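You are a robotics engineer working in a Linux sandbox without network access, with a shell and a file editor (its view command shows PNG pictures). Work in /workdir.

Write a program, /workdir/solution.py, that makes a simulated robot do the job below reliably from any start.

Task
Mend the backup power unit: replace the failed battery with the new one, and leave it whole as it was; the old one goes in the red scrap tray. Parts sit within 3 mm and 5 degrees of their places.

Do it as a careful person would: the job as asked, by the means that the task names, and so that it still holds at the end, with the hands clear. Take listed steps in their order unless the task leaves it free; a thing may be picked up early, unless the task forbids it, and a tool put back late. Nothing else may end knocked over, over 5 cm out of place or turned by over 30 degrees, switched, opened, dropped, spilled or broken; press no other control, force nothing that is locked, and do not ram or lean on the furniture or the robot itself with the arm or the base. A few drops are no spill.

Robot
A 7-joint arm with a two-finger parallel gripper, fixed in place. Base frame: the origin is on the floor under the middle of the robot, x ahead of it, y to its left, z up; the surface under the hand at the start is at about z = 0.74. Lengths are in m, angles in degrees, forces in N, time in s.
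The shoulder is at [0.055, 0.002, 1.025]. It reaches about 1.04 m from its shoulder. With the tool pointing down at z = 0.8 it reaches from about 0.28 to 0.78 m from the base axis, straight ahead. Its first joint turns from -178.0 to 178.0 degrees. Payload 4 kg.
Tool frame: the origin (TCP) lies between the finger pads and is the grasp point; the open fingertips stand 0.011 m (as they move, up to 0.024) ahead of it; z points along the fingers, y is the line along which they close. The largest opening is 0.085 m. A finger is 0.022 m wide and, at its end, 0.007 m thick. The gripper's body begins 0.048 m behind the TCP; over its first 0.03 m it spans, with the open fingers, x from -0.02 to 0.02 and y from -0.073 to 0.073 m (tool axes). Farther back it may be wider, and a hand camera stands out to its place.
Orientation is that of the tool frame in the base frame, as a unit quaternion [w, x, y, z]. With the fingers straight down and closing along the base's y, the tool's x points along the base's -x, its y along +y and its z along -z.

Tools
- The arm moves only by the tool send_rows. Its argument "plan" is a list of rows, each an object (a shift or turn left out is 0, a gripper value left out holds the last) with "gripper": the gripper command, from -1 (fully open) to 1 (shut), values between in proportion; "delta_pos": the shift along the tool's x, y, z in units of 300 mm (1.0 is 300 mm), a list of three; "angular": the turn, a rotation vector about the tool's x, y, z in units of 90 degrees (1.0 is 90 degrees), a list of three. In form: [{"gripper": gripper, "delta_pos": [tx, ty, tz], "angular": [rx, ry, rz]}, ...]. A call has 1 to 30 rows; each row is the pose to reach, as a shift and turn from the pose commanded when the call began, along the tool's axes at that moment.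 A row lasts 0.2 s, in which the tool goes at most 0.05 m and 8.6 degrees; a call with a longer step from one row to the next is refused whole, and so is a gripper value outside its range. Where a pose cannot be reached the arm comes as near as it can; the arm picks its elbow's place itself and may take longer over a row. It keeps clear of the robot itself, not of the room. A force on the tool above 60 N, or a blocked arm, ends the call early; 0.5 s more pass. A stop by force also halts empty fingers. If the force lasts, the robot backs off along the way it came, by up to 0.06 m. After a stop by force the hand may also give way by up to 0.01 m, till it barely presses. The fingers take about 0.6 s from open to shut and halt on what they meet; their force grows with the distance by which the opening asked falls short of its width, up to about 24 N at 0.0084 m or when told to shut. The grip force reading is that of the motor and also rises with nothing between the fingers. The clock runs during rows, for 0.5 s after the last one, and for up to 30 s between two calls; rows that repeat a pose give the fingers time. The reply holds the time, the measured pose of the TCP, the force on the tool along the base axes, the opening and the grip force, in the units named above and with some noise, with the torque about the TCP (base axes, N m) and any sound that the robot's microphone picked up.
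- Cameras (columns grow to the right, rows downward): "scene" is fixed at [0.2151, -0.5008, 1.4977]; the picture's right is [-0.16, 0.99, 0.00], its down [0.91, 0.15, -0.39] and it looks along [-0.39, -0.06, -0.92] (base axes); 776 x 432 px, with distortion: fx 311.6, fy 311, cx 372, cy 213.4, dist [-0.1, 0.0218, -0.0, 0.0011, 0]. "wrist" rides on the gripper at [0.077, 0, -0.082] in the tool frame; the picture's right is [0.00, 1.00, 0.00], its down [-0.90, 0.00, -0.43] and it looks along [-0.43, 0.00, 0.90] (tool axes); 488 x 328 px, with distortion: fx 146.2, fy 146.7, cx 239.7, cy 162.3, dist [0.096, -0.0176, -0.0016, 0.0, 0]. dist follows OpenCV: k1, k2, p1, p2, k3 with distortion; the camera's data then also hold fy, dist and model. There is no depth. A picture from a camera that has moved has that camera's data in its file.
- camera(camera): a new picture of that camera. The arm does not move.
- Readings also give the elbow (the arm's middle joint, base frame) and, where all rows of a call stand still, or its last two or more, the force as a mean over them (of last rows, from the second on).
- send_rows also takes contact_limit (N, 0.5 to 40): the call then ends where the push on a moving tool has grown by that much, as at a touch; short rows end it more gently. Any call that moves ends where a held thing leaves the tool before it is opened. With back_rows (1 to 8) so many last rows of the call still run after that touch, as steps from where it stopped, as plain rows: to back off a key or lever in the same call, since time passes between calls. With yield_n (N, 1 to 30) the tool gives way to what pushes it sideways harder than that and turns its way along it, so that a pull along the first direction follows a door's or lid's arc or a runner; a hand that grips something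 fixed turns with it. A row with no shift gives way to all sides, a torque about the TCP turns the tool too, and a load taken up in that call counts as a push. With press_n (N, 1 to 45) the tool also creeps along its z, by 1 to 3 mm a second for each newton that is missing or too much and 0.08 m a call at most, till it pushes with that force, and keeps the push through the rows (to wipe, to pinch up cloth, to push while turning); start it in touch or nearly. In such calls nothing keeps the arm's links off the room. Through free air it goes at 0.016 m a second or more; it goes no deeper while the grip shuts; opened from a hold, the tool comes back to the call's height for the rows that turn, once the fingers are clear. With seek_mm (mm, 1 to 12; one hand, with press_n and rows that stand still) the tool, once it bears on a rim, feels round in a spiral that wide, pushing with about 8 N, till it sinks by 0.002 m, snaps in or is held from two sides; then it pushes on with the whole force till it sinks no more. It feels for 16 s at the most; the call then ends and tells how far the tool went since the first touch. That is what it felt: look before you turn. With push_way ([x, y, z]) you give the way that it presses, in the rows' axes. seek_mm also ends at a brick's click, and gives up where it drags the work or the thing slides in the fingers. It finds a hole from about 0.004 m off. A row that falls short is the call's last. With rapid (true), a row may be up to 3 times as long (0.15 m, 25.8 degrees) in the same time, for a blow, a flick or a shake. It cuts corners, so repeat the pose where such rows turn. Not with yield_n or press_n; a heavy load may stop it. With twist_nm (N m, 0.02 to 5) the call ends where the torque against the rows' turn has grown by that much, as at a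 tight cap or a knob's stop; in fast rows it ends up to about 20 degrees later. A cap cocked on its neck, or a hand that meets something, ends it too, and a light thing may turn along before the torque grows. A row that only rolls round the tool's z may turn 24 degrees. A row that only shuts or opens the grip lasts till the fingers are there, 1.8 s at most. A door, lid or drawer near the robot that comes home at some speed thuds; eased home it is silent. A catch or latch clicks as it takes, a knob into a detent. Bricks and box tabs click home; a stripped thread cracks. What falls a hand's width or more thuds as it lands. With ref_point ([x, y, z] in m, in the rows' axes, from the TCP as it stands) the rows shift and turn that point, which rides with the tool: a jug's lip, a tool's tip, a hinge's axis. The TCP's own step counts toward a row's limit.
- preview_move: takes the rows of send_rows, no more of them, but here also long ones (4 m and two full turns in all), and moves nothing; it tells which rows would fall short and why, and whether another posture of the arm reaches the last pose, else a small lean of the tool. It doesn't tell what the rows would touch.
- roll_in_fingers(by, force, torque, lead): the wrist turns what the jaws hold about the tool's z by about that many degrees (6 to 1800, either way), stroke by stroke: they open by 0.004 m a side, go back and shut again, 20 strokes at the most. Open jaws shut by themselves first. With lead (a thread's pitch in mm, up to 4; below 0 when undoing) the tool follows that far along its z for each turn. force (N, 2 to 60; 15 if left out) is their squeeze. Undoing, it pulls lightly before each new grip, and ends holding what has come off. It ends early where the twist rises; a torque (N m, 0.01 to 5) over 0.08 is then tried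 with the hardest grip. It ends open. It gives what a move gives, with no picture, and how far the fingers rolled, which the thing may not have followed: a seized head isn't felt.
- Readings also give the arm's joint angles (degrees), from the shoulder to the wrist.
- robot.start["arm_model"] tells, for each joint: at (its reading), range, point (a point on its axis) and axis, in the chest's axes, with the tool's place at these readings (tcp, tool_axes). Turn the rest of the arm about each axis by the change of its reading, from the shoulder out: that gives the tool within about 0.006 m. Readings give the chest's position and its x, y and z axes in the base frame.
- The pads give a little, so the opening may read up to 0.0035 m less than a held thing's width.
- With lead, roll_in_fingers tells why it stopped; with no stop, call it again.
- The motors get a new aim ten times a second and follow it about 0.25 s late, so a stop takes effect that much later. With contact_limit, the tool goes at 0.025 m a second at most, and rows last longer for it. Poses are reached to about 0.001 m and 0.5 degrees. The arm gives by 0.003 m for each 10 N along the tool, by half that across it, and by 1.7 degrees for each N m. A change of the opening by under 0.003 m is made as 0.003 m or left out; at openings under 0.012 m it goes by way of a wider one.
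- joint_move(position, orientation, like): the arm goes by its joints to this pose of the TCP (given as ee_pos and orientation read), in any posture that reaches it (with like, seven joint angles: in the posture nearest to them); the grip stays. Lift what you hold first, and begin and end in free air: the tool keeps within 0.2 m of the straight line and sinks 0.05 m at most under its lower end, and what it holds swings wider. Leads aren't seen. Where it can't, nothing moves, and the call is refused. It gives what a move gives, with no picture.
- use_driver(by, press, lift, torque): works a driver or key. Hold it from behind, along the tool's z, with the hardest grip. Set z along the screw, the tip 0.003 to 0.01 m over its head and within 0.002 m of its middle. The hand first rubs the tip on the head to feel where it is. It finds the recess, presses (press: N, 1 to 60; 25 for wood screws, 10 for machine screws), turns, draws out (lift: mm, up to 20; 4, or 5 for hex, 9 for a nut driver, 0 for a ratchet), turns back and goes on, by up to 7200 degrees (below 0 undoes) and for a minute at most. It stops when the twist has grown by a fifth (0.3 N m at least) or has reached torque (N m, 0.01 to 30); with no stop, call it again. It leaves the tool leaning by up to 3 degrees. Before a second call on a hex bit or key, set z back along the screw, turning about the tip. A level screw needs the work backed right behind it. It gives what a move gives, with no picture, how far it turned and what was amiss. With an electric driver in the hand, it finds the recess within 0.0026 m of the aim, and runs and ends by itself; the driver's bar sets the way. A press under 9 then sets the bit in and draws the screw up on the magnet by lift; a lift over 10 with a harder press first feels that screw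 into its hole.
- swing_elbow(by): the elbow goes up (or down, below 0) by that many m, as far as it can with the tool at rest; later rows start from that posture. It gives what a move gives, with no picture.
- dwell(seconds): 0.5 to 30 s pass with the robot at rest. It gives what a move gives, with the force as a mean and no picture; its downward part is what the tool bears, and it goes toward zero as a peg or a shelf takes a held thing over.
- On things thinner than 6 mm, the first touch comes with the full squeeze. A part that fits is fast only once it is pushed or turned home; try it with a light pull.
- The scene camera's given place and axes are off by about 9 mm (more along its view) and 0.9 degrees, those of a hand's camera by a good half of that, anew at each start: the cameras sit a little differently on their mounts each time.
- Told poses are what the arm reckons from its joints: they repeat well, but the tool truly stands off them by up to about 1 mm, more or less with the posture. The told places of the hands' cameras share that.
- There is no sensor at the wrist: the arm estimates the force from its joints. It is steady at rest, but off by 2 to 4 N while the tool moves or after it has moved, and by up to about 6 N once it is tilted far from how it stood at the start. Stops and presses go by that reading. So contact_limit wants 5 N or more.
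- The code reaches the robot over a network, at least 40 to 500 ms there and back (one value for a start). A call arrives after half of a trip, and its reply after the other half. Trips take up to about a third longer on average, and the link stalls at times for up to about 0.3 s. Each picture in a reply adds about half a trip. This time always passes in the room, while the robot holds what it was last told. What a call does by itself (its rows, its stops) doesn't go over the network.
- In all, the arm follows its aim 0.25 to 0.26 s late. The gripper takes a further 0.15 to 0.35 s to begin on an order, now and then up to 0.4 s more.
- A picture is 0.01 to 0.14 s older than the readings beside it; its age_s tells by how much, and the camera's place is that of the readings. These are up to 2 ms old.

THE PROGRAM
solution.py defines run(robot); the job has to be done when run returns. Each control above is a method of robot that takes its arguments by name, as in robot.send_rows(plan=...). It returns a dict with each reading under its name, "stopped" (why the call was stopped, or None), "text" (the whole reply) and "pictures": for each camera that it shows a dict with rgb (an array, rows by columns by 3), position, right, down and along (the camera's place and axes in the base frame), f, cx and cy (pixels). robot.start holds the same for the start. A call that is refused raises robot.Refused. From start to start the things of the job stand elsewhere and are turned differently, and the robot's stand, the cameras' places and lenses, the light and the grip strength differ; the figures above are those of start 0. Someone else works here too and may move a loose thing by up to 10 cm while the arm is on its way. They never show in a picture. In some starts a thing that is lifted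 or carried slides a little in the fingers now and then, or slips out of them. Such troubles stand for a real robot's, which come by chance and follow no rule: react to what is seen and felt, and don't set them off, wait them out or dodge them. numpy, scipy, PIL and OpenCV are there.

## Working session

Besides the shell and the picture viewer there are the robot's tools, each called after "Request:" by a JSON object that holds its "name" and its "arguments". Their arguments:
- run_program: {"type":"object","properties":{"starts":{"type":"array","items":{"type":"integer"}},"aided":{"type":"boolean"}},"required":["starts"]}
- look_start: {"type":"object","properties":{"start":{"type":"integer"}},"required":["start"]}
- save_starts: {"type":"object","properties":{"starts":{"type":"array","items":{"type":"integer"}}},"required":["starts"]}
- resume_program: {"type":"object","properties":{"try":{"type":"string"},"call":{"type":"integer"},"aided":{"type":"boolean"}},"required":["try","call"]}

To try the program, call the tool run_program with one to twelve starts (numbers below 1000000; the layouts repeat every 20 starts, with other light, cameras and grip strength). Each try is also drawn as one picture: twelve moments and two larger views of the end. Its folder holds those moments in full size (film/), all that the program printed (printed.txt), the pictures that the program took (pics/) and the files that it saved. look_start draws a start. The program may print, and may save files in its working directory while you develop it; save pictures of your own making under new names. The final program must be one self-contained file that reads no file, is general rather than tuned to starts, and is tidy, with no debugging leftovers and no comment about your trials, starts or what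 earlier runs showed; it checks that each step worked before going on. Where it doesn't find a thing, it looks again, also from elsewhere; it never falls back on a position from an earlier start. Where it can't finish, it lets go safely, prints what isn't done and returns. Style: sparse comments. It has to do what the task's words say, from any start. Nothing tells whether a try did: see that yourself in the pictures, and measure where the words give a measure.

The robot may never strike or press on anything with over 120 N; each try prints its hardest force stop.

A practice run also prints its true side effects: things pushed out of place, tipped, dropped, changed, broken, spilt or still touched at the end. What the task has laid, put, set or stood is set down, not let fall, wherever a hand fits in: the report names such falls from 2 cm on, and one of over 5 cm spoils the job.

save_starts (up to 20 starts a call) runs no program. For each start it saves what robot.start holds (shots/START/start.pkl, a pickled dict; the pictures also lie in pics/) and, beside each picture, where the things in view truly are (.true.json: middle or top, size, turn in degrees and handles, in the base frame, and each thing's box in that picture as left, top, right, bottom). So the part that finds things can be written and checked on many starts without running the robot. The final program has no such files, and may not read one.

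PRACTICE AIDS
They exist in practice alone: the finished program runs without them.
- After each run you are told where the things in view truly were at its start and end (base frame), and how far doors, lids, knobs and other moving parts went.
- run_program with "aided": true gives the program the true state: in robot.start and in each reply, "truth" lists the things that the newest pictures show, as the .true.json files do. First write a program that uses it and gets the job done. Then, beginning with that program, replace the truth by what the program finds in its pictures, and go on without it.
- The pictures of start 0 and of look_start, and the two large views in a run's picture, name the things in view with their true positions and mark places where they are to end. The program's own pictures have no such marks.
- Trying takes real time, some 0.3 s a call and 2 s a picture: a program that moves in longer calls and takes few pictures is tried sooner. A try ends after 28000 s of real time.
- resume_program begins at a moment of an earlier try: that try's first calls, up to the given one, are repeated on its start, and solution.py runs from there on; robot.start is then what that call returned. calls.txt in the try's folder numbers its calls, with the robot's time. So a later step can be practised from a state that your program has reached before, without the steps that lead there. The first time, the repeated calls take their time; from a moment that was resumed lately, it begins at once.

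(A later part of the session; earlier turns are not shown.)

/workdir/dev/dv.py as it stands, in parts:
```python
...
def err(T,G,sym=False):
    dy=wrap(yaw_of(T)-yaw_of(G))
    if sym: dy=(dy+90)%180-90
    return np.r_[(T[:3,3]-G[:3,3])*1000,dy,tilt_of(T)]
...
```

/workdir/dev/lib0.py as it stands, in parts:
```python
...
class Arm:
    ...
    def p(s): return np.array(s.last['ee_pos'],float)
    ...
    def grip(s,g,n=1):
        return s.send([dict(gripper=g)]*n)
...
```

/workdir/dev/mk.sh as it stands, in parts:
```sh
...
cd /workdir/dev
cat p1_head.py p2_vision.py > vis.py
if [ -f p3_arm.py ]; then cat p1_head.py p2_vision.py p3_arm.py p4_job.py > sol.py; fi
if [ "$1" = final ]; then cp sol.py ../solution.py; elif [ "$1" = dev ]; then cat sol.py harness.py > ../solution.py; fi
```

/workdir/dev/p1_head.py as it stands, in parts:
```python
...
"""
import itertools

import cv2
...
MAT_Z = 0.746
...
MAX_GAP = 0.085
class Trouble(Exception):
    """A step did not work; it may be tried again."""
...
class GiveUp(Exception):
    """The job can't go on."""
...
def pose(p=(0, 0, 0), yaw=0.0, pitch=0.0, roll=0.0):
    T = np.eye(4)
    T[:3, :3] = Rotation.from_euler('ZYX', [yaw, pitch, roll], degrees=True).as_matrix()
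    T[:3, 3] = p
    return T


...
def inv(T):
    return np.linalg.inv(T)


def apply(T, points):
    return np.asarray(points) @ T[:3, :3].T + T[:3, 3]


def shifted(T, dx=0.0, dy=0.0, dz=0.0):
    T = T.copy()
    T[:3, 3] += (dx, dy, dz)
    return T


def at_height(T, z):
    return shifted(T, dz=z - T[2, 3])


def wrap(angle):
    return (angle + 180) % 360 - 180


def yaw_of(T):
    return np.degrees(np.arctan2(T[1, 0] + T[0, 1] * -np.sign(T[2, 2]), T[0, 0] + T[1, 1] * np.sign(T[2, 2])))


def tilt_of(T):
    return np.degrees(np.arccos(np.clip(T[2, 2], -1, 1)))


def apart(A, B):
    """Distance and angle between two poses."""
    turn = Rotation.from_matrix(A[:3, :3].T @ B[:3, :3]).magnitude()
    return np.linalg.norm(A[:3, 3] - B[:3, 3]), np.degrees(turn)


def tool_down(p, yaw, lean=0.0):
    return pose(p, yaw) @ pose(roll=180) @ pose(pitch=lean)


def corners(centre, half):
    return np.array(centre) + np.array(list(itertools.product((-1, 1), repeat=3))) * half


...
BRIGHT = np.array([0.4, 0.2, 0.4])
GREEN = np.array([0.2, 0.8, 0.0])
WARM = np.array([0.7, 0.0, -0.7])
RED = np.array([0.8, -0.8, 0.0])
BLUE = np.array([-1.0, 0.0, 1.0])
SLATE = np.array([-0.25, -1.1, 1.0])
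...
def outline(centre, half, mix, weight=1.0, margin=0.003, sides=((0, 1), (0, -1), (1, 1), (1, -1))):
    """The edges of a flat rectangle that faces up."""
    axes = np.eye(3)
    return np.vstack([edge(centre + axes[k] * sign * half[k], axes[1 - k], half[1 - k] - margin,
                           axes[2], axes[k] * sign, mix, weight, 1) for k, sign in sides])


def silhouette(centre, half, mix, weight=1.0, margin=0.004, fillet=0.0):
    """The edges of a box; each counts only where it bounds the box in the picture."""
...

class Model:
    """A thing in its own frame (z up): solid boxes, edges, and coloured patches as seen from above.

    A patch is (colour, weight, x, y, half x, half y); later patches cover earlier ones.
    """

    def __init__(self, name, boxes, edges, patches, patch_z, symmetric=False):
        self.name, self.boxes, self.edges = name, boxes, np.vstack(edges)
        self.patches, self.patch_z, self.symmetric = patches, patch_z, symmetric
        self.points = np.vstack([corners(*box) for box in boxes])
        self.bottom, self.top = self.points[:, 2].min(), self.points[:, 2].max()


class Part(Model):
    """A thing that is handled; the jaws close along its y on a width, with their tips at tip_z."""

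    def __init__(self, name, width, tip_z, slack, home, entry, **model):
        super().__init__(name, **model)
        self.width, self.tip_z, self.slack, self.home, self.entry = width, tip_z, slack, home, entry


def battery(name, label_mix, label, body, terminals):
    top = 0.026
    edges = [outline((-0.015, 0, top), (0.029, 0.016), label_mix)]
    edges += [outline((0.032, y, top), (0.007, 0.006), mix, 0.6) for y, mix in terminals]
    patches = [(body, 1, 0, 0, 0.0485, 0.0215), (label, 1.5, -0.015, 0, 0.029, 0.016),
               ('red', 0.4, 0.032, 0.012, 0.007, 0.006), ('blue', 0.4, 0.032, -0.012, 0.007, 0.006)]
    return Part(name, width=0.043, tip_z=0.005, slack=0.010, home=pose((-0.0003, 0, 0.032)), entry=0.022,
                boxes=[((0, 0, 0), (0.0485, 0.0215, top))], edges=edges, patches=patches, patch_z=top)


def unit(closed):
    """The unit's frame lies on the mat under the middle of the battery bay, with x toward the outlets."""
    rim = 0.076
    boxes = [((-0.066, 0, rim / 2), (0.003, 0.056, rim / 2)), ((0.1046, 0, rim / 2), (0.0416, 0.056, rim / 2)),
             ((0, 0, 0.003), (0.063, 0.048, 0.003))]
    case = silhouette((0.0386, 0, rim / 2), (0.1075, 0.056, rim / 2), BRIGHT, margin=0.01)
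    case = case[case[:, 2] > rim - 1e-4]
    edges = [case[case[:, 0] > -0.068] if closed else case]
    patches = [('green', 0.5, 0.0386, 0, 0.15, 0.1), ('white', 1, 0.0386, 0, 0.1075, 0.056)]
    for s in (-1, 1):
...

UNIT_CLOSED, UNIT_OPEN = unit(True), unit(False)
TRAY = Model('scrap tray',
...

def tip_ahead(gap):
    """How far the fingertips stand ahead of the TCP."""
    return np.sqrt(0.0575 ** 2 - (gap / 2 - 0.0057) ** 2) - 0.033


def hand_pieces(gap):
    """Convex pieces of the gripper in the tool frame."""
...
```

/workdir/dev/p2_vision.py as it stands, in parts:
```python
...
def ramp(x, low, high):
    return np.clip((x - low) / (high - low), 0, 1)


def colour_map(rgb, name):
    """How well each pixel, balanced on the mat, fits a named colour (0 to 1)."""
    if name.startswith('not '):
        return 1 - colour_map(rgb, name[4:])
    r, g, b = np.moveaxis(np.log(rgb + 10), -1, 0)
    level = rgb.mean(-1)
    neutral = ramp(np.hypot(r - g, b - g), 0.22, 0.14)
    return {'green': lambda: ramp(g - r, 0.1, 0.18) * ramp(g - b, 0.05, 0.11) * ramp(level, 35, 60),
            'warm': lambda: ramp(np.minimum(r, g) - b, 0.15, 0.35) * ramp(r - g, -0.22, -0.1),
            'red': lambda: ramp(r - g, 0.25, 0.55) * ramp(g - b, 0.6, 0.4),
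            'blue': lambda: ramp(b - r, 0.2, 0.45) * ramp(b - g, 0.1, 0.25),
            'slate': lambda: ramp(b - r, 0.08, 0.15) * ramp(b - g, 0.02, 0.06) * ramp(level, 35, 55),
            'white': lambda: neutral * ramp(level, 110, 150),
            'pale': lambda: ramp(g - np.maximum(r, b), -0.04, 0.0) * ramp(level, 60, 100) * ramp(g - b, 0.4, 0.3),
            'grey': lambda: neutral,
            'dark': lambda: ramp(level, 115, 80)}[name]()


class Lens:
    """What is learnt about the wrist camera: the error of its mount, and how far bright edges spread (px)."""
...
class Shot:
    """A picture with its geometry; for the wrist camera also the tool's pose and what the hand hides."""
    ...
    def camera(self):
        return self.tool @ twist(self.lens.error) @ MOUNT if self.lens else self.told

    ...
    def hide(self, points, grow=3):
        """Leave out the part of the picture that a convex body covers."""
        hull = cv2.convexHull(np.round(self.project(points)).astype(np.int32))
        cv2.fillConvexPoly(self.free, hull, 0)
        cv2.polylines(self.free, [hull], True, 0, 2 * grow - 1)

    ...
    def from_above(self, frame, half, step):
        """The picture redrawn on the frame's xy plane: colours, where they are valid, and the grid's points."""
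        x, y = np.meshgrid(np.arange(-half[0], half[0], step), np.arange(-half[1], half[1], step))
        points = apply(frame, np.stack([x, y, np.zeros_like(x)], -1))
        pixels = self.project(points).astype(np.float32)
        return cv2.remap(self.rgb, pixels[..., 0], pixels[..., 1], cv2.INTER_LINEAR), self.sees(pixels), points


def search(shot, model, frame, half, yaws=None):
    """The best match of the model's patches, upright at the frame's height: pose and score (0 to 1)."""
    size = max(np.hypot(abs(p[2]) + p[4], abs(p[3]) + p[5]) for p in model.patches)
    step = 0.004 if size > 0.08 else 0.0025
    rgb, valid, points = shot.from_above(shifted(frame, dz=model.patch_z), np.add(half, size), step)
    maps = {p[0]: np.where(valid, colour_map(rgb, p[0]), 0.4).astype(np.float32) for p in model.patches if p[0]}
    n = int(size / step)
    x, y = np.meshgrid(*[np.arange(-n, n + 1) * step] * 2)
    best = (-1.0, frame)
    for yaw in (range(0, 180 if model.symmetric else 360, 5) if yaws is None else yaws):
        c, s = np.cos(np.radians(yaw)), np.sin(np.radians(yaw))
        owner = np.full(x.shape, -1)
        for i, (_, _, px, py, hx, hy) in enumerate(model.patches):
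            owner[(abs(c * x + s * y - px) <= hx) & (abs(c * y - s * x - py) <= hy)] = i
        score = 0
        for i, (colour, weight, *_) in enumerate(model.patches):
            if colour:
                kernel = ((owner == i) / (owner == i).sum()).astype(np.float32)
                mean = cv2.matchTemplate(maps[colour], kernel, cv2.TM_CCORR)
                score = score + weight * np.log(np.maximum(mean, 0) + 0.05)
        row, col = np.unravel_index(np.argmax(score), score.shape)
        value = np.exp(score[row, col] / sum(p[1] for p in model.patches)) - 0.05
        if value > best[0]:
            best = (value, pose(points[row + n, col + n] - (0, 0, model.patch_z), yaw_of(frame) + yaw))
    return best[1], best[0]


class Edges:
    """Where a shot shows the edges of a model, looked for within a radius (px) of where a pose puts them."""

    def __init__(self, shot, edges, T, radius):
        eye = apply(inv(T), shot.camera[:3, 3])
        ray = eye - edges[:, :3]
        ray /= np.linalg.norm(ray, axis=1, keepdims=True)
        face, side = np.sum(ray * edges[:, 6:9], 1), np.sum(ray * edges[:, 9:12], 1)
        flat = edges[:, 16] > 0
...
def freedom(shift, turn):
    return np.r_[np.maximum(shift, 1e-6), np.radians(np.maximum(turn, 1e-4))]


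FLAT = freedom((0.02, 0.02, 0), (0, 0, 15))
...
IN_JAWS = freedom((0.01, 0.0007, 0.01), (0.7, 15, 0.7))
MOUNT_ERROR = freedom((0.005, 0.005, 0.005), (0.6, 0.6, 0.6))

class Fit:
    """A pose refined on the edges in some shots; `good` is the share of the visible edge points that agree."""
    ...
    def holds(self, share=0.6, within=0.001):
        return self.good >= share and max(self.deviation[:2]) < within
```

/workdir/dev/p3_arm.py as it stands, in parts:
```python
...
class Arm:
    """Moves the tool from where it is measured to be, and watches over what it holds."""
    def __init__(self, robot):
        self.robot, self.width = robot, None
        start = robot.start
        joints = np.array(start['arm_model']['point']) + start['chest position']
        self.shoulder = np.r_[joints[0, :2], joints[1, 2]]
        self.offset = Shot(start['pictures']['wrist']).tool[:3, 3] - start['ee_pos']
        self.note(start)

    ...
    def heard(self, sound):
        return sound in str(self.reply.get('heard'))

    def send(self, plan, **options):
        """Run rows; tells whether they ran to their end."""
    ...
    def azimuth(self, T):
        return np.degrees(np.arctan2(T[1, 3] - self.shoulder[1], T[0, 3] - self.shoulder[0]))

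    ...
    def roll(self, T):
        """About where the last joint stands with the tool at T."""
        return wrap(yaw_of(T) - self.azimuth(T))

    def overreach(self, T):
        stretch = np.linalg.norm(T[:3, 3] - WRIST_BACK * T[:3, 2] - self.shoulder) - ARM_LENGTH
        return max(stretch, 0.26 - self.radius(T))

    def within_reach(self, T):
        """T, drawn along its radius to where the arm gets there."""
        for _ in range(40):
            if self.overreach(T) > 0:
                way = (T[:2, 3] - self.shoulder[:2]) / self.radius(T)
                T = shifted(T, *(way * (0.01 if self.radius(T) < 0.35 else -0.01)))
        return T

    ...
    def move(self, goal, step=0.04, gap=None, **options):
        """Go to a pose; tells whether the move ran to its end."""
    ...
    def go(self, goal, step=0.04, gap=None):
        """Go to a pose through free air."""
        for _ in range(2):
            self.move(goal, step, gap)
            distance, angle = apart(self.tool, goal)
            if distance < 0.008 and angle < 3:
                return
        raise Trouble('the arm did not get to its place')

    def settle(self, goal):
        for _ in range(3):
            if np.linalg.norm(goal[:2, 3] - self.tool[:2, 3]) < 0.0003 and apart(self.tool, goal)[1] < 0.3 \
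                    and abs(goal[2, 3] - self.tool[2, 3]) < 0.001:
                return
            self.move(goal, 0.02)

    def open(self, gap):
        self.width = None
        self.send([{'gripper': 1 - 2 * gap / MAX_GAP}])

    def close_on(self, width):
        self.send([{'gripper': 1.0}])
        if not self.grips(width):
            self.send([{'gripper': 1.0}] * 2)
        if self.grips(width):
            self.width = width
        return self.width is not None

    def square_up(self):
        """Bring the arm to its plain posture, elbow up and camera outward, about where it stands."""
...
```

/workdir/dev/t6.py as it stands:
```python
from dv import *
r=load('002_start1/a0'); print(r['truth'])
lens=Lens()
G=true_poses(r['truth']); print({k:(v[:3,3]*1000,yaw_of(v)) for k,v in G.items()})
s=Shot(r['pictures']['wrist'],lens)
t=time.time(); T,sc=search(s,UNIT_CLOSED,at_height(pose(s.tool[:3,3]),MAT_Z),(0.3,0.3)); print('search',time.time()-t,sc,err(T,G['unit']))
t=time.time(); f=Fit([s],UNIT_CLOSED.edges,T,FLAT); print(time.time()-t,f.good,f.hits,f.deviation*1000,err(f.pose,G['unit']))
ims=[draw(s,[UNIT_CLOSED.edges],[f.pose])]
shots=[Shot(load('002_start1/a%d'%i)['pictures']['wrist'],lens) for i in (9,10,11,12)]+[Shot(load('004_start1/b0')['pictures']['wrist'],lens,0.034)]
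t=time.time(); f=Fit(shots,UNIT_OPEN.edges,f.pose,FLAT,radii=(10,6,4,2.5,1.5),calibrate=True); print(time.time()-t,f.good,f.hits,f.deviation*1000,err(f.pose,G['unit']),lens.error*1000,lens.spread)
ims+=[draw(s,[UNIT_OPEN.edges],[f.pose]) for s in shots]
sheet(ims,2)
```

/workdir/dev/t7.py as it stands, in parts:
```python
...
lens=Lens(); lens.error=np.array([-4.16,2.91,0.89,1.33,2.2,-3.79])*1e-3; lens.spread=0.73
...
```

```bash
cd /workdir/dev; python - <<'E'
s=open('p1_head.py').read()
s=s.replace("import itertools\n","import copy\nimport functools\nimport itertools\n")
a=s.index("class Model:"); b=s.index("def tip_ahead")
s=s[:a]+'''class Model:
    """A thing in its own frame (z up): solid boxes, edges, and coloured patches as seen from above.

    A patch is (colour, weight, x, y, half x, half y); later patches cover earlier ones.
    """

    def __init__(self, name, boxes, edges, patches, patch_z, symmetric=False):
        self.name, self.boxes, self.edges = name, np.array(boxes), np.vstack(edges)
        self.patches, self.patch_z, self.symmetric = patches, patch_z, symmetric
        self.points = np.vstack([corners(*box) for box in boxes])
        low, high = self.points.min(0), self.points.max(0)
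        self.bottom = low[2]
        self.face = outline(np.r_[(low + high)[:2] / 2, patch_z], (high - low) / 2, BRIGHT, margin=0)[:, :3]

    def distance(self, T, points):
        """The least distance of some points from the thing at T; below zero inside it."""
        d = abs(apply(inv(T), points)[:, None] - self.boxes[:, 0]) - self.boxes[:, 1]
        return np.min(np.linalg.norm(np.maximum(d, 0), axis=-1) + np.minimum(d.max(-1), 0))


class Part(Model):
    """A thing that is handled.

    The jaws close along its y on `width`, from `slack` more, with their tips at `tip_z`. In the unit it sits at
    `home`, meets its seat `entry` above that, and snaps in if it has a `catch`.
    """

    def __init__(self, name, width, slack, tip_z, home, entry, catch, **model):
        super().__init__(name, **model)
        self.width, self.slack, self.tip_z = width, slack, tip_z
        self.home, self.entry, self.catch = home, entry, catch


def battery(name, label_mix, label, body, terminals):
    top = 0.026
    edges = [outline((-0.015, 0, top), (0.029, 0.016), label_mix)]
    edges += [outline((0.032, y, top), (0.007, 0.006), mix, 0.6) for y, mix in terminals]
    patches = [(body, 1, 0, 0, 0.0485, 0.0215), (label, 1.5, -0.015, 0, 0.029, 0.016),
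               ('red', 0.4, 0.032, 0.012, 0.007, 0.006), ('blue', 0.4, 0.032, -0.012, 0.007, 0.006)]
    return Part(name, width=0.043, slack=0.010, tip_z=0.005, home=pose((-0.0003, 0, 0.032)), entry=0.022, catch=False,
                boxes=[((0, 0, 0), (0.0485, 0.0215, top))], edges=edges, patches=patches, patch_z=top)


def power_unit(closed):
    """The unit's frame lies on the mat under the middle of the battery bay, with x toward the outlets."""
    boxes = [((-0.066, 0, RIM / 2), (0.003, 0.056, RIM / 2)), ((0.1046, 0, RIM / 2), (0.0416, 0.056, RIM / 2)),
             ((0, 0, 0.003), (0.063, 0.048, 0.003))]
    case = silhouette((0.0386, 0, RIM / 2), (0.1075, 0.056, RIM / 2), BRIGHT, margin=0.01)
    case = case[case[:, 2] > RIM - 1e-4]
    edges = [case[case[:, 0] > 0.072] if closed else case]
    patches = [('green', 0.5, 0.0386, 0, 0.15, 0.1), ('white', 1, 0.0386, 0, 0.1075, 0.056)]
    for s in (-1, 1):
        boxes += [((0, s * 0.052, RIM / 2), (0.063, 0.004, RIM / 2)),
                  ((0, s * 0.035, 0.014), (0.063, 0.0125, 0.014)), ((s * 0.056, 0, 0.014), (0.007, 0.048, 0.014)),
                  ((0.0313, s * 0.0315, 0.029), (0.008, 0.007, 0.029))]
        edges.append(outline((0.1053, s * 0.025, RIM + 0.0005), (0.024, 0.017), -BRIGHT, margin=0.005))
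        patches.append(('dark', 0.5, 0.1053, s * 0.025, 0.024, 0.017))
    if closed:
        edges.append(silhouette((0, 0, RIM + 0.0015), (0.067, 0.052, 0.0015), SLATE, margin=0.007))
        patches.append(('slate', 1, 0, 0, 0.067, 0.052))
    else:
        edges.append(outline((0, 0, RIM), (0.063, 0.048), -BRIGHT, 0.5, margin=0.006))
        patches.append((None, 0, 0, 0, 0.063, 0.048))
    return Model('power unit', boxes, edges, patches, RIM)


RIM = 0.076
UNIT, UNIT_CLOSED = power_unit(False), power_unit(True)
TRAY = Model('scrap tray',
             boxes=[((0, 0, 0.002), (0.075, 0.055, 0.002))]
             + [((0, s * 0.052, 0.012), (0.075, 0.003, 0.012)) for s in (-1, 1)]
             + [((s * 0.072, 0, 0.012), (0.003, 0.055, 0.012)) for s in (-1, 1)],
             edges=[silhouette((0, 0, 0.012), (0.075, 0.055, 0.012), RED, margin=0.012, fillet=0.002)],
             patches=[('not red', 0.7, 0, 0, 0.09, 0.07), ('red', 1, 0, 0, 0.075, 0.055)],
             patch_z=0.022, symmetric=True)
COVER = Part('cover', width=0.016, slack=0.020, tip_z=-0.003, home=pose((0, 0, 0.084)), entry=0.006, catch=True,
             boxes=[((0, 0, -0.0065), (0.067, 0.052, 0.0015)), ((0, 0, -0.011), (0.062, 0.047, 0.003)),
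                    ((0, 0, 0.0045), (0.032, 0.008, 0.0095))],
             edges=[silhouette((0, 0, -0.0065), (0.067, 0.052, 0.0015), SLATE, margin=0.007)],
             patches=[('not slate', 0.7, 0, 0, 0.08, 0.065), ('slate', 1, 0, 0, 0.067, 0.052)],
             patch_z=-0.005, symmetric=True)
PLUG = Part('link plug', width=0.022, slack=0.012, tip_z=-0.001, home=pose((0.0313, 0, 0.0615), yaw=-90),
            entry=0.0085, catch=True,
            boxes=[((0, 0, 0.004), (0.037, 0.011, 0.0075))]
            + [((s * 0.0315, 0, -0.0075), (0.004, 0.005, 0.004)) for s in (-1, 1)],
            edges=[silhouette((0, 0, 0.004), (0.037, 0.011, 0.0075), WARM, margin=0.003, fillet=0.002)],
            patches=[('not warm', 0.7, 0, 0, 0.048, 0.022), ('warm', 1, 0, 0, 0.037, 0.011)],
            patch_z=0.008, symmetric=True)
OLD = battery('failed battery', WARM, 'warm', 'grey', [(-0.012, BLUE)])
NEW = battery('new battery', GREEN, 'pale', 'dark', [(0.012, RED), (-0.012, BLUE)])


'''+s[b:]
s=s.rstrip()+'''


@functools.lru_cache
def hand_points(gap):
    """Points on the gripper and its camera, for clearances."""
    points = [corners((0.075, 0, -0.092), (0.025, 0.04, 0.02)), corners((0, 0, -0.15), (0.045, 0.045, 0.04))]
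    for piece in hand_pieces(gap):
        ring = piece.reshape(-1, 2, 3)
        for s in (0, 1 / 3, 2 / 3):
            between = ring + s * (np.roll(ring, 1, axis=0) - ring)
            points += [between[:, 0], between[:, 1], between.mean(1)]
    return np.vstack(points)


'''
open('p1_head.py','w').write(s)

s=open('p2_vision.py').read()
s=s.replace("ramp(g - np.maximum(r, b), -0.04, 0.0) * ramp(level, 60, 100) * ramp(g - b, 0.4, 0.3)","ramp(g - np.maximum(r, b), -0.08, -0.04) * ramp(abs(r - b), 0.35, 0.25) * ramp(level, 60, 100)")
a=s.index("def search("); b=s.index("class Edges")
s=s[:a]+'''def search(shot, model, frame, half):
    """The best few matches of the model's patches, upright at the frame's height: scores (0 to 1) and poses."""
    size = max(np.hypot(abs(p[2]) + p[4], abs(p[3]) + p[5]) for p in model.patches)
    step = 0.004 if size > 0.08 else 0.0025
    rgb, valid, points = shot.from_above(shifted(frame, dz=model.patch_z), np.add(half, size), step)
    maps = {p[0]: np.where(valid, colour_map(rgb, p[0]), 0.4).astype(np.float32) for p in model.patches if p[0]}
    n = int(size / step)
    x, y = np.meshgrid(*[np.arange(-n, n + 1) * step] * 2)
    matches = []
    for yaw in (range(-90, 90, 5) if model.symmetric else range(0, 360, 5)):
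        c, s = np.cos(np.radians(yaw)), np.sin(np.radians(yaw))
        owner = np.full(x.shape, -1)
        for i, (_, _, px, py, hx, hy) in enumerate(model.patches):
            owner[(abs(c * x + s * y - px) <= hx) & (abs(c * y - s * x - py) <= hy)] = i
        score = 0
        for i, (colour, weight, *_) in enumerate(model.patches):
            if colour:
                kernel = ((owner == i) / (owner == i).sum()).astype(np.float32)
                mean = cv2.matchTemplate(maps[colour], kernel, cv2.TM_CCORR)
                score = score + weight * np.log(np.maximum(mean, 0) + 0.05)
        row, col = np.unravel_index(np.argmax(score), score.shape)
        matches.append((np.exp(score[row, col] / sum(p[1] for p in model.patches)) - 0.05,
                        pose(points[row + n, col + n] - (0, 0, model.patch_z), yaw_of(frame) + yaw)))
    best = []
    for score, T in sorted(matches, key=lambda match: -match[0]):
        if score > 0.52 and len(best) < 4 and not any(near(T, other, 0.015, 18) for _, other in best):
            best.append((score, T))
    return best


'''+s[b:]
open('p2_vision.py','w').write(s)
s=open('p1_head.py').read()
s=s.replace('''def tool_down(''','''def near(A, B, distance, angle):
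    return bool(np.all(np.less(apart(A, B), (distance, angle))))


def tool_down(''')
open('p1_head.py','w').write(s)
s=open('p3_arm.py').read()
s=s.replace('''            distance, angle = apart(self.tool, goal)
            if distance < 0.008 and angle < 3:
''','''            if near(self.tool, goal, 0.008, 3):
''')
s=s.replace('''            if np.linalg.norm(goal[:2, 3] - self.tool[:2, 3]) < 0.0003 and apart(self.tool, goal)[1] < 0.3 \\
                    and abs(goal[2, 3] - self.tool[2, 3]) < 0.001:
''','''            if near(at_height(self.tool, goal[2, 3]), goal, 0.0003, 0.3) and near(self.tool, goal, 0.001, 1):
''')
open('p3_arm.py','w').write(s)
E
sed -i 's/UNIT_OPEN/UNIT/g' dv.py t6.py t7.py
cat > p4_job.py <<'E'
# ---------------------------------------------------------------- the job

TOUCH = 12


class Job:
    def __init__(self, robot):
        self.robot, self.arm, self.lens = robot, Arm(robot), Lens()
        self.floor = MAT_Z
        self.at = {}
        self.seated = set()
        self.held, self.grip = None, None
        self.free_mat = None

    # ------------------------------------------------------------ looking

    def look(self):
        """A wrist picture; the place of a held part in the fingers is measured in it, and the part masked."""
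        shot = Shot(self.robot.camera(camera='wrist')['pictures']['wrist'], self.lens, self.arm.gap)
        self.arm.tool = shot.tool
        if self.held:
            self.measure_grip(shot)
            for box in self.held.boxes:
                shot.hide(apply(shot.tool @ self.grip, corners(*box)))
        return shot

    def measure_grip(self, shot):
        edges, T = self.held.edges, shot.tool @ self.grip
        fit = max((Fit([shot], edges, shifted(T, dz=dz), IN_JAWS) for dz in (0, -0.005, -0.01, 0.005)),
                  key=lambda fit: fit.hits)
        if near(fit.pose, T, 0.0012, 1.5):
            fit = Fit([shot], edges, T, UNMOVED, radii=(3, 2, 1.5))
        if fit.holds(0.5):
            self.grip = inv(shot.tool) @ fit.pose

    def masked(self, shot, model):
        """The shot without the tops of the other known things, which hide what lies on the mat behind them."""
        shot = copy.copy(shot)
        shot.free = shot.free.copy()
        for other, T in self.at.items():
            if other not in (model, TRAY, self.held) and other not in self.seated:
                shot.hide(apply(T, other.face), grow=2)
        return shot

    def in_unit(self, T):
        x, y, _ = apply(inv(self.at[UNIT]), T[:3, 3])
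        return abs(x - 0.0386) < 0.11 and abs(y) < 0.06

    def in_tray(self, T, margin=0.0):
        return TRAY in self.at and np.all(abs(apply(inv(self.at[TRAY]), T[:3, 3])[:2]) < np.array((0.069, 0.049)) - margin)

    def put_down_as(self, model, T):
        """Note where a thing is; what sits in the unit moves with it."""
        if model is UNIT:
            for part in self.seated:
                self.at[part] = T @ inv(self.at[UNIT]) @ self.at[part]
        elif model.symmetric and model in self.at and abs(wrap(yaw_of(T) - yaw_of(self.at[model]))) > 90:
            T = T @ pose(yaw=180)
        self.at[model] = T

    def looks_of(self, model):
        return UNIT_CLOSED if model is UNIT and (COVER in self.seated or UNIT not in self.at) else model

    def track(self, shot, model):
        """Refine a thing's pose, if the shot shows it about where it was."""
        T = self.at[model]
        view = shot if self.in_unit(T) else self.masked(shot, model)
        fit = Fit([view], self.looks_of(model).edges, T, FLAT, radii=(8, 5, 3, 2, 1.5))
        if fit.holds():
            self.put_down_as(model, fit.pose)
        return fit.holds()

    def spot(self, shot, model, place, half):
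        """Search a shot for a thing within a window round a place."""
        looks = self.looks_of(model)
        windows = [(shot if model is UNIT else self.masked(shot, model), at_height(place, self.floor - model.bottom), half)]
        if isinstance(model, Part):
            home = self.at[UNIT] @ model.home
            windows += [(shot, home, (0.04, 0.04)), (shot, at_height(home, self.floor + RIM - model.bottom), (0.15, 0.15))]
        best, found = 1.25, None
        for view, frame, size in windows:
            for score, T in search(view, looks, frame, size):
                if isinstance(model, Part) and (view is shot) != self.in_unit(T):
                    continue
                if isinstance(model, Part) and self.in_tray(T):
                    T = shifted(T, dz=0.004)
                fit = Fit([view], looks.edges, T, FLAT)
                if fit.holds(0.5, 0.002) and score + fit.good > best:
                    best, found = score + fit.good, fit.pose
        if found is not None:
            self.put_down_as(model, found)
        return found is not None

    def sight(self, shot, model):
        return self.track(shot, model) or self.spot(shot, model, self.at[model], (0.14, 0.14))

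    def look_over(self, point, height=0.24, turn=0):
        """Look at the mat from above a point, the camera on the far side."""
        T = pose((point[0], point[1], self.floor + height))
        self.travel(self.arm.within_reach(tool_down(T[:3, 3], self.arm.azimuth(T) + turn)), None if self.held else MAX_GAP)
        return self.look()

    def locate(self, model):
        """Find a thing, from one viewpoint after another."""
        views = [(self.at[model][:3, 3], 0.2, 0)] if model in self.at else []
        views += [(apply(self.at[UNIT], (x, y, 0)), 0.24, turn)
                  for y, turn in ((0.05, 0), (0.13, 70), (-0.03, -70)) for x in (0.03, -0.2, 0.26)]
        for view in views:
            if self.spot(self.look_over(*view), model, self.at[UNIT], (0.55, 0.35)):
                return
        raise GiveUp(f'the {model.name} is nowhere to be seen')

    def mat_middle(self, shots):
        """The middle of the largest green area within reach, or None."""
        frame, half, step = pose((*self.arm.shoulder[:2], self.floor)), (1.0, 1.0), 0.01
        green = False
        for shot in shots:
            rgb, valid, points = shot.from_above(frame, half, step)
            green = green | (valid & (colour_map(rgb, 'green') > 0.5))
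        green &= abs(np.linalg.norm(points - frame[:3, 3], axis=-1) - 0.6) < 0.35
        count, labels, stats, _ = cv2.connectedComponentsWithStats(cv2.dilate(green.astype(np.uint8), np.ones((5, 5))))
        if count > 1 and stats[1:, 4].max() > 100:
            return points[labels == 1 + np.argmax(stats[1:, 4])].mean(0)

    def find_unit(self):
        pictures = self.robot.start['pictures']
        shots = [Shot(pictures['scene']), Shot(pictures['wrist'], self.lens)]
        self.arm.square_up()
        here = self.arm.azimuth(self.arm.tool)
        sweep = [apply(pose(self.arm.shoulder, here + turn), (0.5, 0, 0)) for turn in (0, -45, -90, 45, 90)]
        for place in [None, None] + [p for spot in sweep for p in (spot, None)]:
            height = 0.24 if place is None else 0.33
            place = self.mat_middle(shots) if place is None else place
            if place is not None:
                shots.append(self.look_over(place, height))
                if self.spot(shots[-1], UNIT, pose(place), (0.45, 0.45)):
                    return
        raise GiveUp('the power unit is nowhere to be seen')

    def calibrate(self):
        """Look at the unit from three sides and fit it together with the camera's mount; gives the widest view."""
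        for _ in range(4):
            middle = apply(self.at[UNIT], (0.035, 0, 0))
            shots = [self.look_over(middle, 0.17, -100), self.look_over(apply(self.at[UNIT], (0.02, 0.04, 0))),
                     self.look_over(middle, 0.15, 100)]
            start = self.at[UNIT]
            fit = Fit(shots, UNIT_CLOSED.edges, start, FLAT, radii=(14, 10, 6, 4, 2.5, 1.5), calibrate=True)
            if fit.holds(0.75):
                self.put_down_as(UNIT, fit.pose)
                return shots[1]
            self.lens.error = np.zeros(6)
            if not self.spot(shots[-1], UNIT, start, (0.14, 0.14)):
                self.locate(UNIT)
        raise GiveUp('the pictures of the power unit do not agree')

    def map_mat(self, shot):
        """Note how far each point of the mat is from anything that is not bare mat."""
        frame, half, step = self.at[UNIT], np.array((0.45, 0.25)), 0.005
        rgb, valid, _ = shot.from_above(frame, half, step)
        bare = (valid & (colour_map(rgb, 'green') > 0.3)).astype(np.uint8)
        room = cv2.distanceTransform(np.pad(bare, 1), cv2.DIST_L2, 3)[1:-1, 1:-1] * step
        self.free_mat = lambda points: map_coordinates(room, ((apply(inv(frame), points)[:, :2] + half) / step).T[::-1], order=1).min()

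    def survey(self):
        self.find_unit()
        self.at.update({part: self.at[UNIT] @ part.home for part in (COVER, PLUG, OLD)})
        self.seated = {COVER, PLUG, OLD}
        shot = self.calibrate()
        self.map_mat(shot)
        for model in (TRAY, NEW):
            if not self.spot(shot, model, self.at[UNIT], (0.45, 0.25)):
                self.locate(model)

    # ------------------------------------------------------------ planning

    def clearance(self, points, but):
        return min([model.distance(T, points) for model, T in self.at.items() if model is not but]
                   + [points[:, 2].min() - self.floor])

    def strain(self, tool, gap, part):
        """How awkward a pose of the hand is: out of reach, near the last joint's limit, or close to something."""
        above = self.clear_of_all(tool, part, inv(tool) @ self.at[part] if part is not self.held else self.grip)
        room = self.clearance(apply(tool, hand_points(round(gap, 3))), part)
        return (1000 * max(self.arm.overreach(above), 0) + 0.3 * max(abs(self.arm.roll(tool)) - 150, 0)
                + 2000 * max(0.003 - room, 0) + 50 * max(0.015 - room, 0))

    def plan_grasp(self, part, goals):
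        """The hand's pose in the part's frame and its opening, chosen to suit both the pick and the goal."""
        shifts, raises = ((0, 0.01, -0.01, 0.02, -0.02), (0, 0.003, 0.007)) if not part.catch else ((0, 0.012, -0.012), (0,))
        options = [(0.5 * flip / 180 + 0.06 * abs(lean) + 80 * abs(dx) + 200 * dz + (slack < part.slack), flip, lean, dx, dz, slack)
                   for flip in (0, 180) for lean in ((0, 6, -6) if part.catch else (0, 7, -7, 14, -14, 20, -20))
                   for dx in shifts for dz in raises for slack in (part.slack, 0.006)]
        best = (np.inf,)
        for cost, flip, lean, dx, dz, slack in sorted(options):
            if cost >= best[0]:
                break
            tip = pose((dx, 0, part.tip_z + dz + 0.011 * np.sin(np.radians(abs(lean)))), flip)
            grasp, gap = tip @ tool_down((0, 0, 0), 0, lean) @ pose((0, 0, -tip_ahead(part.width))), part.width + slack
            cost += self.awkward(part, self.at[part], inv(grasp), gap)
            if cost < best[0]:
                cost += self.best_goal(part, goals, inv(grasp))[0]
                best = min(best, (cost, grasp, gap), key=lambda option: option[0])
        return best[1:]

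    def awkward(self, part, T, grip, gap):
        """How awkward it is to have a part in hand at T: out of reach, near a joint's limit, or close to something."""
        tool = T @ inv(grip)
        room = self.clearance(apply(tool, hand_points(round(gap, 3))), part)
        return (1000 * max(self.arm.overreach(self.above(tool, part, grip)), 0) + 0.3 * max(abs(self.arm.roll(tool)) - 150, 0)
                + 2000 * max(0.003 - room, 0) + 50 * max(0.015 - room, 0))

    def best_goal(self, part, goals, grip):
        best = (np.inf,)
        for cost, T in goals:
            if cost < best[0]:
                best = min(best, (cost + self.awkward(part, T, grip, part.width + part.slack), T), key=lambda goal: goal[0])
        return best

    def parking(self, part):
        """Free places on the mat near the unit, with their costs."""
        home, places = self.at[UNIT] @ part.home, []
        for x, y in itertools.product(np.arange(-0.3, 0.36, 0.02), np.arange(-0.155, 0.17, 0.01)):
            T = at_height(shifted(home, *(self.at[UNIT][:2, :2] @ (x, y))), self.floor - part.bottom)
            rim = apply(T, part.face)
            edge_room = self.free_mat(rim)
            if edge_room > 0.004:
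                room = min(model.distance(U, rim) - (0 if model in (UNIT, TRAY) else 0.025)
                           for model, U in self.at.items() if model is not part and model not in self.seated)
                if room > 0.005:
                    places.append((5 * np.hypot(x, y) + 60 * max(0.03 - room, 0) + 40 * max(0.02 - edge_room, 0), T))
        if not places:
            raise GiveUp(f'there is no free place for the {part.name}')
        return sorted(places, key=lambda place: place[0])[:12]

    def tray_places(self, part):
        tray = self.at[TRAY]
        flip = 180 * (abs(wrap(yaw_of(tray) - yaw_of(self.at[part]))) > 90)
        return sorted(((70 * np.hypot(x, y), tray @ pose((x, y, 0.004 - part.bottom), flip))
                       for x in (0, -0.01, 0.01) for y in (0, -0.016, 0.016)), key=lambda place: place[0])

    def home_place(self, part):
        return [(0, self.at[UNIT] @ part.home)]

    # ------------------------------------------------------------ moving

    def above(self, tool, part=None, grip=None):
        """The tool's pose, raised until the fingers and a part in them pass over all things."""
        top = max([apply(T, model.points)[:, 2].max() for model, T in self.at.items() if model is not part]
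                  + [self.floor + RIM])
        low = apply(tool @ grip, part.points)[:, 2].min() if part else tool[2, 3] - 0.025
        return shifted(tool, dz=max(top + 0.022 - low, 0))

    def rise(self):
        goal = self.above(self.arm.tool, self.held, self.grip)
        if goal[2, 3] > self.arm.tool[2, 3] + 0.004:
            self.arm.go(goal, 0.02 if self.held else 0.04)

    def travel(self, tool, gap=None):
        """Go over all things to the place above a pose."""
        self.rise()
        self.arm.go(self.above(tool, self.held, self.grip), 0.03 if self.held else 0.045, gap)

    def lower(self, tool, limit=TOUCH):
        """Line up over a pose and go down to it; tells whether nothing was met on the way."""
        self.arm.settle(at_height(tool, self.arm.tool[2, 3]))
        return self.arm.move(tool, 0.005, contact_limit=limit)

    def release(self):
        part, self.held = self.held, None
        self.at[part] = self.arm.tool @ self.grip
        self.arm.open(part.width + part.slack)
        self.rise()

    def pick(self, part, places):
        for _ in range(5):
            planned = self.at[part]
            grasp, gap = self.plan_grasp(part, places(part))
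            self.travel(planned @ grasp, gap)
            shot = self.look()
            if part in self.seated:
                if not self.sight(shot, UNIT):
                    self.locate(UNIT)
                    continue
                if part is OLD:
                    self.track(shot, part)
            elif not self.sight(shot, part):
                self.locate(part)
                continue
            if near(planned, self.at[part], 0.006, 4):
                break
        else:
            raise Trouble(f'the {part.name} does not stay in sight')

        planned = self.at[part]
        if not self.lower(planned @ grasp):
            raise Trouble(f'the hand met something on its way to the {part.name}')
        if self.sight(self.look(), part) and not near(planned, self.at[part], 0.004, 4):
            raise Trouble(f'the {part.name} has moved')
        self.arm.settle(self.at[part] @ grasp)
        if not self.arm.close_on(part.width):
            self.arm.open(gap)
            raise Trouble(f'the fingers missed the {part.name}')
        self.held, self.grip = part, inv(self.arm.tool) @ self.at[part]
        self.seated.discard(part)
        self.arm.go(shifted(self.arm.tool, dz=part.entry + 0.012), 0.006)

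    def lay(self, part, places):
        """Set the held part down on the mat or in the tray."""
        for _ in range(4):
            planned = self.best_goal(part, places(part), self.grip)[1]
            self.travel(planned @ inv(self.grip))
            shot = self.look()
            if places == self.tray_places and not self.sight(shot, TRAY):
                self.locate(TRAY)
                continue
            goal = self.best_goal(part, places(part), self.grip)[1]
            if near(planned, goal, 0.025, 15):
                break
        else:
            raise Trouble(f'the place for the {part.name} does not stay in sight')
        if not self.lower(shifted(goal @ inv(self.grip), dz=-0.003), 9):
            self.look()
        if (self.arm.tool @ self.grip)[2, 3] > goal[2, 3] + 0.005:
            self.rise()
            if places == self.parking:
                self.map_mat(self.look_over(self.at[UNIT][:3, 3]))
            raise Trouble(f'something is in the way of the {part.name}')
        self.release()
        if not self.sight(self.look(), part):
            self.locate(part)
        if self.in_unit(self.at[part]) or places == self.tray_places and not self.in_tray(self.at[part], 0.015):
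            raise Trouble(f'the {part.name} is not where it was set down')

    def seat(self, part):
        """The tool's pose with the held part at home."""
        return self.at[UNIT] @ part.home @ inv(self.grip)

    def line_up(self, part):
        """Bring the held part just over its seat."""
        for _ in range(4):
            planned = self.seat(part)
            self.travel(planned)
            if not self.sight(self.look(), UNIT):
                self.locate(UNIT)
            elif near(at_height(planned, 0), at_height(self.seat(part), 0), 0.01, 5):
                break
        else:
            raise Trouble('the power unit does not stay in sight')
        for _ in range(3):
            planned = shifted(self.seat(part), dz=part.entry + 0.004)
            self.lower(planned)
            self.track(self.look(), UNIT)
            goal = shifted(self.seat(part), dz=part.entry + 0.004)
            if near(planned, goal, 0.002, 1.5) and near(self.arm.tool, goal, 0.003, 2):
                self.arm.settle(goal)
                return
        raise Trouble(f'the {part.name} does not get to its seat')

    def push(self, part, depth):
        """Aim that far below the seat, then take the load off again; tells whether a catch snapped."""
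        aim = at_height(self.arm.tool, self.seat(part)[2, 3] - depth)
        self.arm.move(aim, 0.003)
        snapped = self.arm.heard('snap')
        self.arm.move(shifted(self.arm.tool, dz=self.arm.tool[2, 3] - aim[2, 3]), 0.005)
        return snapped

    def press_home(self, part, feel):
        if feel:
            self.arm.send([{}] * 5, press_n=24 if part.catch else 10, seek_mm=4)
            snapped = self.arm.heard('snap')
        elif part.catch:
            snapped = self.push(part, 0.013)
        else:
            snapped = self.arm.move(at_height(self.arm.tool, self.seat(part)[2, 3] - 0.004), 0.004, contact_limit=TOUCH) and False
        self.look()
        standing = self.arm.tool[2, 3] - self.seat(part)[2, 3]
        if part.catch and not snapped and standing < part.entry / 2:
            snapped = self.push(part, 0.02)
        return snapped if part.catch else standing < 0.004

    def insert(self, part, places):
        for attempt in range(4):
            self.line_up(part)
            if self.press_home(part, feel=attempt % 2 == 1):
                break
            self.arm.go(shifted(self.arm.tool, dz=part.entry + 0.01), 0.006)
        else:
            raise Trouble(f'the {part.name} does not go in')
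        self.release()
        shot = self.look()
        self.sight(shot, UNIT)
        self.at[part] = home = self.at[UNIT] @ part.home
        if self.sight(shot, part) and not near(self.at[part], home, 0.0025, 3):
            raise Trouble(f'the {part.name} is not at home')
        self.seated.add(part)

    def transfer(self, part, put, places):
        """Pick a part and put it in one of the places, starting over where a step fails."""
        for _ in range(8):
            try:
                if not self.held:
                    self.pick(part, places)
                put(part, places)
                return
            except Lost:
                print(f'The {part.name} left the fingers.')
                self.held, self.at[part] = None, pose((self.arm.tool @ self.grip)[:3, 3], yaw_of(self.arm.tool @ self.grip))
                self.rise()
                self.locate(part)
            except Trouble as trouble:
                print(f'Trying again: {trouble}.')
                self.rise()
        raise GiveUp(f'the {part.name} could not be put in its place')

    def let_go(self):
        """Set down what is held, and lift the hand clear."""
        try:
            if self.held:
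                self.lay(self.held, self.parking)
        except (Trouble, GiveUp):
            if self.held and self.arm.width:
                self.arm.move(shifted(self.arm.tool, dz=-0.25), 0.005, contact_limit=9)
                self.release()
        self.held = None
        self.arm.move(self.arm.within_reach(at_height(self.arm.tool, max(self.arm.tool[2, 3], self.floor + 0.22))))


def run(robot):
    job = Job(robot)
    steps = [('find the unit, the tray and the new battery', job.survey),
             ('take the cover off', lambda: job.transfer(COVER, job.lay, job.parking)),
             ('pull the link plug', lambda: job.transfer(PLUG, job.lay, job.parking)),
             ('put the failed battery in the tray', lambda: job.transfer(OLD, job.lay, job.tray_places)),
             ('put the new battery in', lambda: job.transfer(NEW, job.insert, job.home_place)),
             ('put the link plug back', lambda: job.transfer(PLUG, job.insert, job.home_place)),
             ('put the cover back', lambda: job.transfer(COVER, job.insert, job.home_place))]
    for i, (_, step) in enumerate(steps):
        try:
            step()
        except (Trouble, GiveUp, robot.Refused) as reason:
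            print(f'Stopped: {reason}. Not done: ' + '; '.join(name for name, _ in steps[i:]) + '.')
            break
    else:
        print('The battery is replaced and the unit is whole again.')
    job.let_go()
E
python - <<'E'
s=open('/workdir/dev/p4_job.py').read()
a=s.index("    def strain("); b=s.index("    def plan_grasp")
open('/workdir/dev/p4_job.py','w').write(s[:a]+s[b:])
s=open('/workdir/dev/p2_vision.py').read()
s=s.replace("MOUNT_ERROR =","UNMOVED = freedom((0.001, 0.0007, 0.0002), (0.2, 0.2, 0.5))\nMOUNT_ERROR =")
open('/workdir/dev/p2_vision.py','w').write(s)
E
cat > harness.py <<'E'


# ======== development harness ========
import pickle, time, traceback
np.set_printoptions(precision=2, suppress=True, linewidth=220)
_run = run
_S = {'n': 0, 'truth': {}, 'job': None}
_NAMES = {'battery cover': COVER, 'battery link plug': PLUG, 'failed battery': OLD, 'new battery': NEW, 'backup power unit': UNIT, 'red scrap tray': TRAY}


def _truth(reply):
    for t in reply.get('truth') or []:
        if t['name'] in _NAMES and 'centre' in t:
            m = _NAMES[t['name']]; c = np.array(t['centre']); y = t['yaw']
            if m is UNIT: T = at_height(pose(c, y + 180) @ pose((-0.0386, 0, 0)), MAT_Z)
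            elif m is TRAY: T = at_height(pose(c, y + 180), MAT_Z)
            else: T = pose(c, y + (180 if m in (OLD, NEW) else 90 if m is PLUG else 0))
            _S['truth'][m] = (T, t['tilt'], _S['n'])


def _rel(T):
    job = _S['job']
    if UNIT not in job.at: return '%s y%.0f' % (np.round(T[:3, 3] * 1000), yaw_of(T))
    D = inv(job.at[UNIT]) @ T
    return '(%.1f %.1f %.1f y%.1f t%.1f)' % (*(D[:3, 3] * 1000), yaw_of(D), min(tilt_of(D), 180 - tilt_of(D)))


def _err(m, T):
    if m not in _S['truth'] or _S['truth'][m][2] != _S['n']: return ''
    G, tilt, _ = _S['truth'][m]
    dy = wrap(yaw_of(T) - yaw_of(G))
    if m.symmetric: dy = (dy + 90) % 180 - 90
    d = (T[:3, 3] - G[:3, 3]) * 1000
    return 'err(%.1f %.1f %.1f y%.1f T%d)%s' % (*d, dy, tilt, ' !!!' if max(abs(d)) > 2.5 or abs(dy) > 2 else '')


class _Robot:
    def __init__(s, r): s.r = r; s.start = r.start; s.Refused = r.Refused; s.calls = 0
    def __getattr__(s, name):
        def call(**k):
            reply = getattr(s.r, name)(**k); s.calls += 1
            job = _S['job']
            if name == 'camera':
                _S['n'] += 1; _truth(reply)
                pickle.dump(dict(pictures=reply['pictures'], truth=reply.get('truth'), gap=job.arm.gap, lens=(job.lens.error, job.lens.spread),
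                                 at={m.name: T for m, T in job.at.items()}, seated=[m.name for m in job.seated],
                                 held=job.held and job.held.name, grip=job.grip), open('s%03d.pkl' % _S['n'], 'wb'))
                print('  #%d shot %d' % (s.calls, _S['n']))
            else:
                T = pose(reply['ee_pos'] + job.arm.offset); T[:3, :3] = Rotation.from_quat(np.roll(reply['orientation'], -1)).as_matrix()
                print('  #%d t%.0f n%d' % (s.calls, reply['clock'], len(k.get('plan', []))), ' '.join('%s=%s' % (a[:4], b) for a, b in k.items() if a not in ('plan', 'position', 'orientation', 'like')), _rel(T),
                      'F', reply['contact_force'], 'gap', reply['finger_gap'], reply['grasp_force'], 'j7 %.0f' % reply['joint angles'][6], reply.get('heard') or '', (reply['stopped'] or '')[:70])
            return reply
        return call


def _wrap(cls, name, show):
    f = getattr(cls, name)
    def g(self, *a, **k):
        t = time.process_time(); r = f(self, *a, **k); show(self, a, r, time.process_time() - t); return r
    setattr(cls, name, g)


def _before(cls, name):
    f = getattr(cls, name)
    def g(self, *a, **k):
        print('==', name, getattr(a[0], 'name', '') if a else ''); return f(self, *a, **k)
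    setattr(cls, name, g)


_fit = Fit.__init__
def _fit2(self, *a, **k):
    _fit(self, *a, **k); _S['fit'] = self
Fit.__init__ = _fit2
_fs = lambda: 'good %.2f/%d dev %.2f' % (_S['fit'].good, _S['fit'].hits, max(_S['fit'].deviation[:2]) * 1000)
_wrap(Job, 'track', lambda j, a, r, t: print('     track', a[1].name, r, _fs(), _rel(j.at[a[1]]) if a[1] is not UNIT else '[%.1f %.1f y%.2f]' % (*(j.at[UNIT][:2, 3] * 1000), yaw_of(j.at[UNIT])), _err(a[1], j.at[a[1]])))
_wrap(Job, 'spot', lambda j, a, r, t: print('     spot', a[1].name, r, '%.1fs' % t, (_rel(j.at[a[1]]), _err(a[1], j.at[a[1]])) if r else ''))
_wrap(Job, 'measure_grip', lambda j, a, r, t: print('     grip', _fs(), j.grip[:3, 3] * 1000, Rotation.from_matrix(j.grip[:3, :3]).as_euler('ZYX', degrees=True), _rel(a[0].tool @ j.grip), _err(j.held, a[0].tool @ j.grip)))
_wrap(Job, 'calibrate', lambda j, a, r, t: print('     calib', _fs(), j.lens.error * 1000, '%.2f' % j.lens.spread, _S['fit'].deviation[6:] * 1000, _err(UNIT, j.at[UNIT])))
_wrap(Job, 'plan_grasp', lambda j, a, r, t: print('     grasp', r[0][:3, 3] * 1000, Rotation.from_matrix(r[0][:3, :3]).as_euler('ZYX', degrees=True), r[1], '%.1fs' % t))
for _n in ('survey', 'pick', 'lay', 'insert', 'locate', 'press_home', 'let_go'): _before(Job, _n)
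_init = Job.__init__
def _init2(self, robot):
    _S['job'] = self; _init(self, robot)
Job.__init__ = _init2


def run(robot):
    try:
        _run(_Robot(robot))
    except Exception:
        traceback.print_exc(); print(traceback.format_exc())
E
./mk.sh dev; python -c "import sol"
```

```text
(no output)
```

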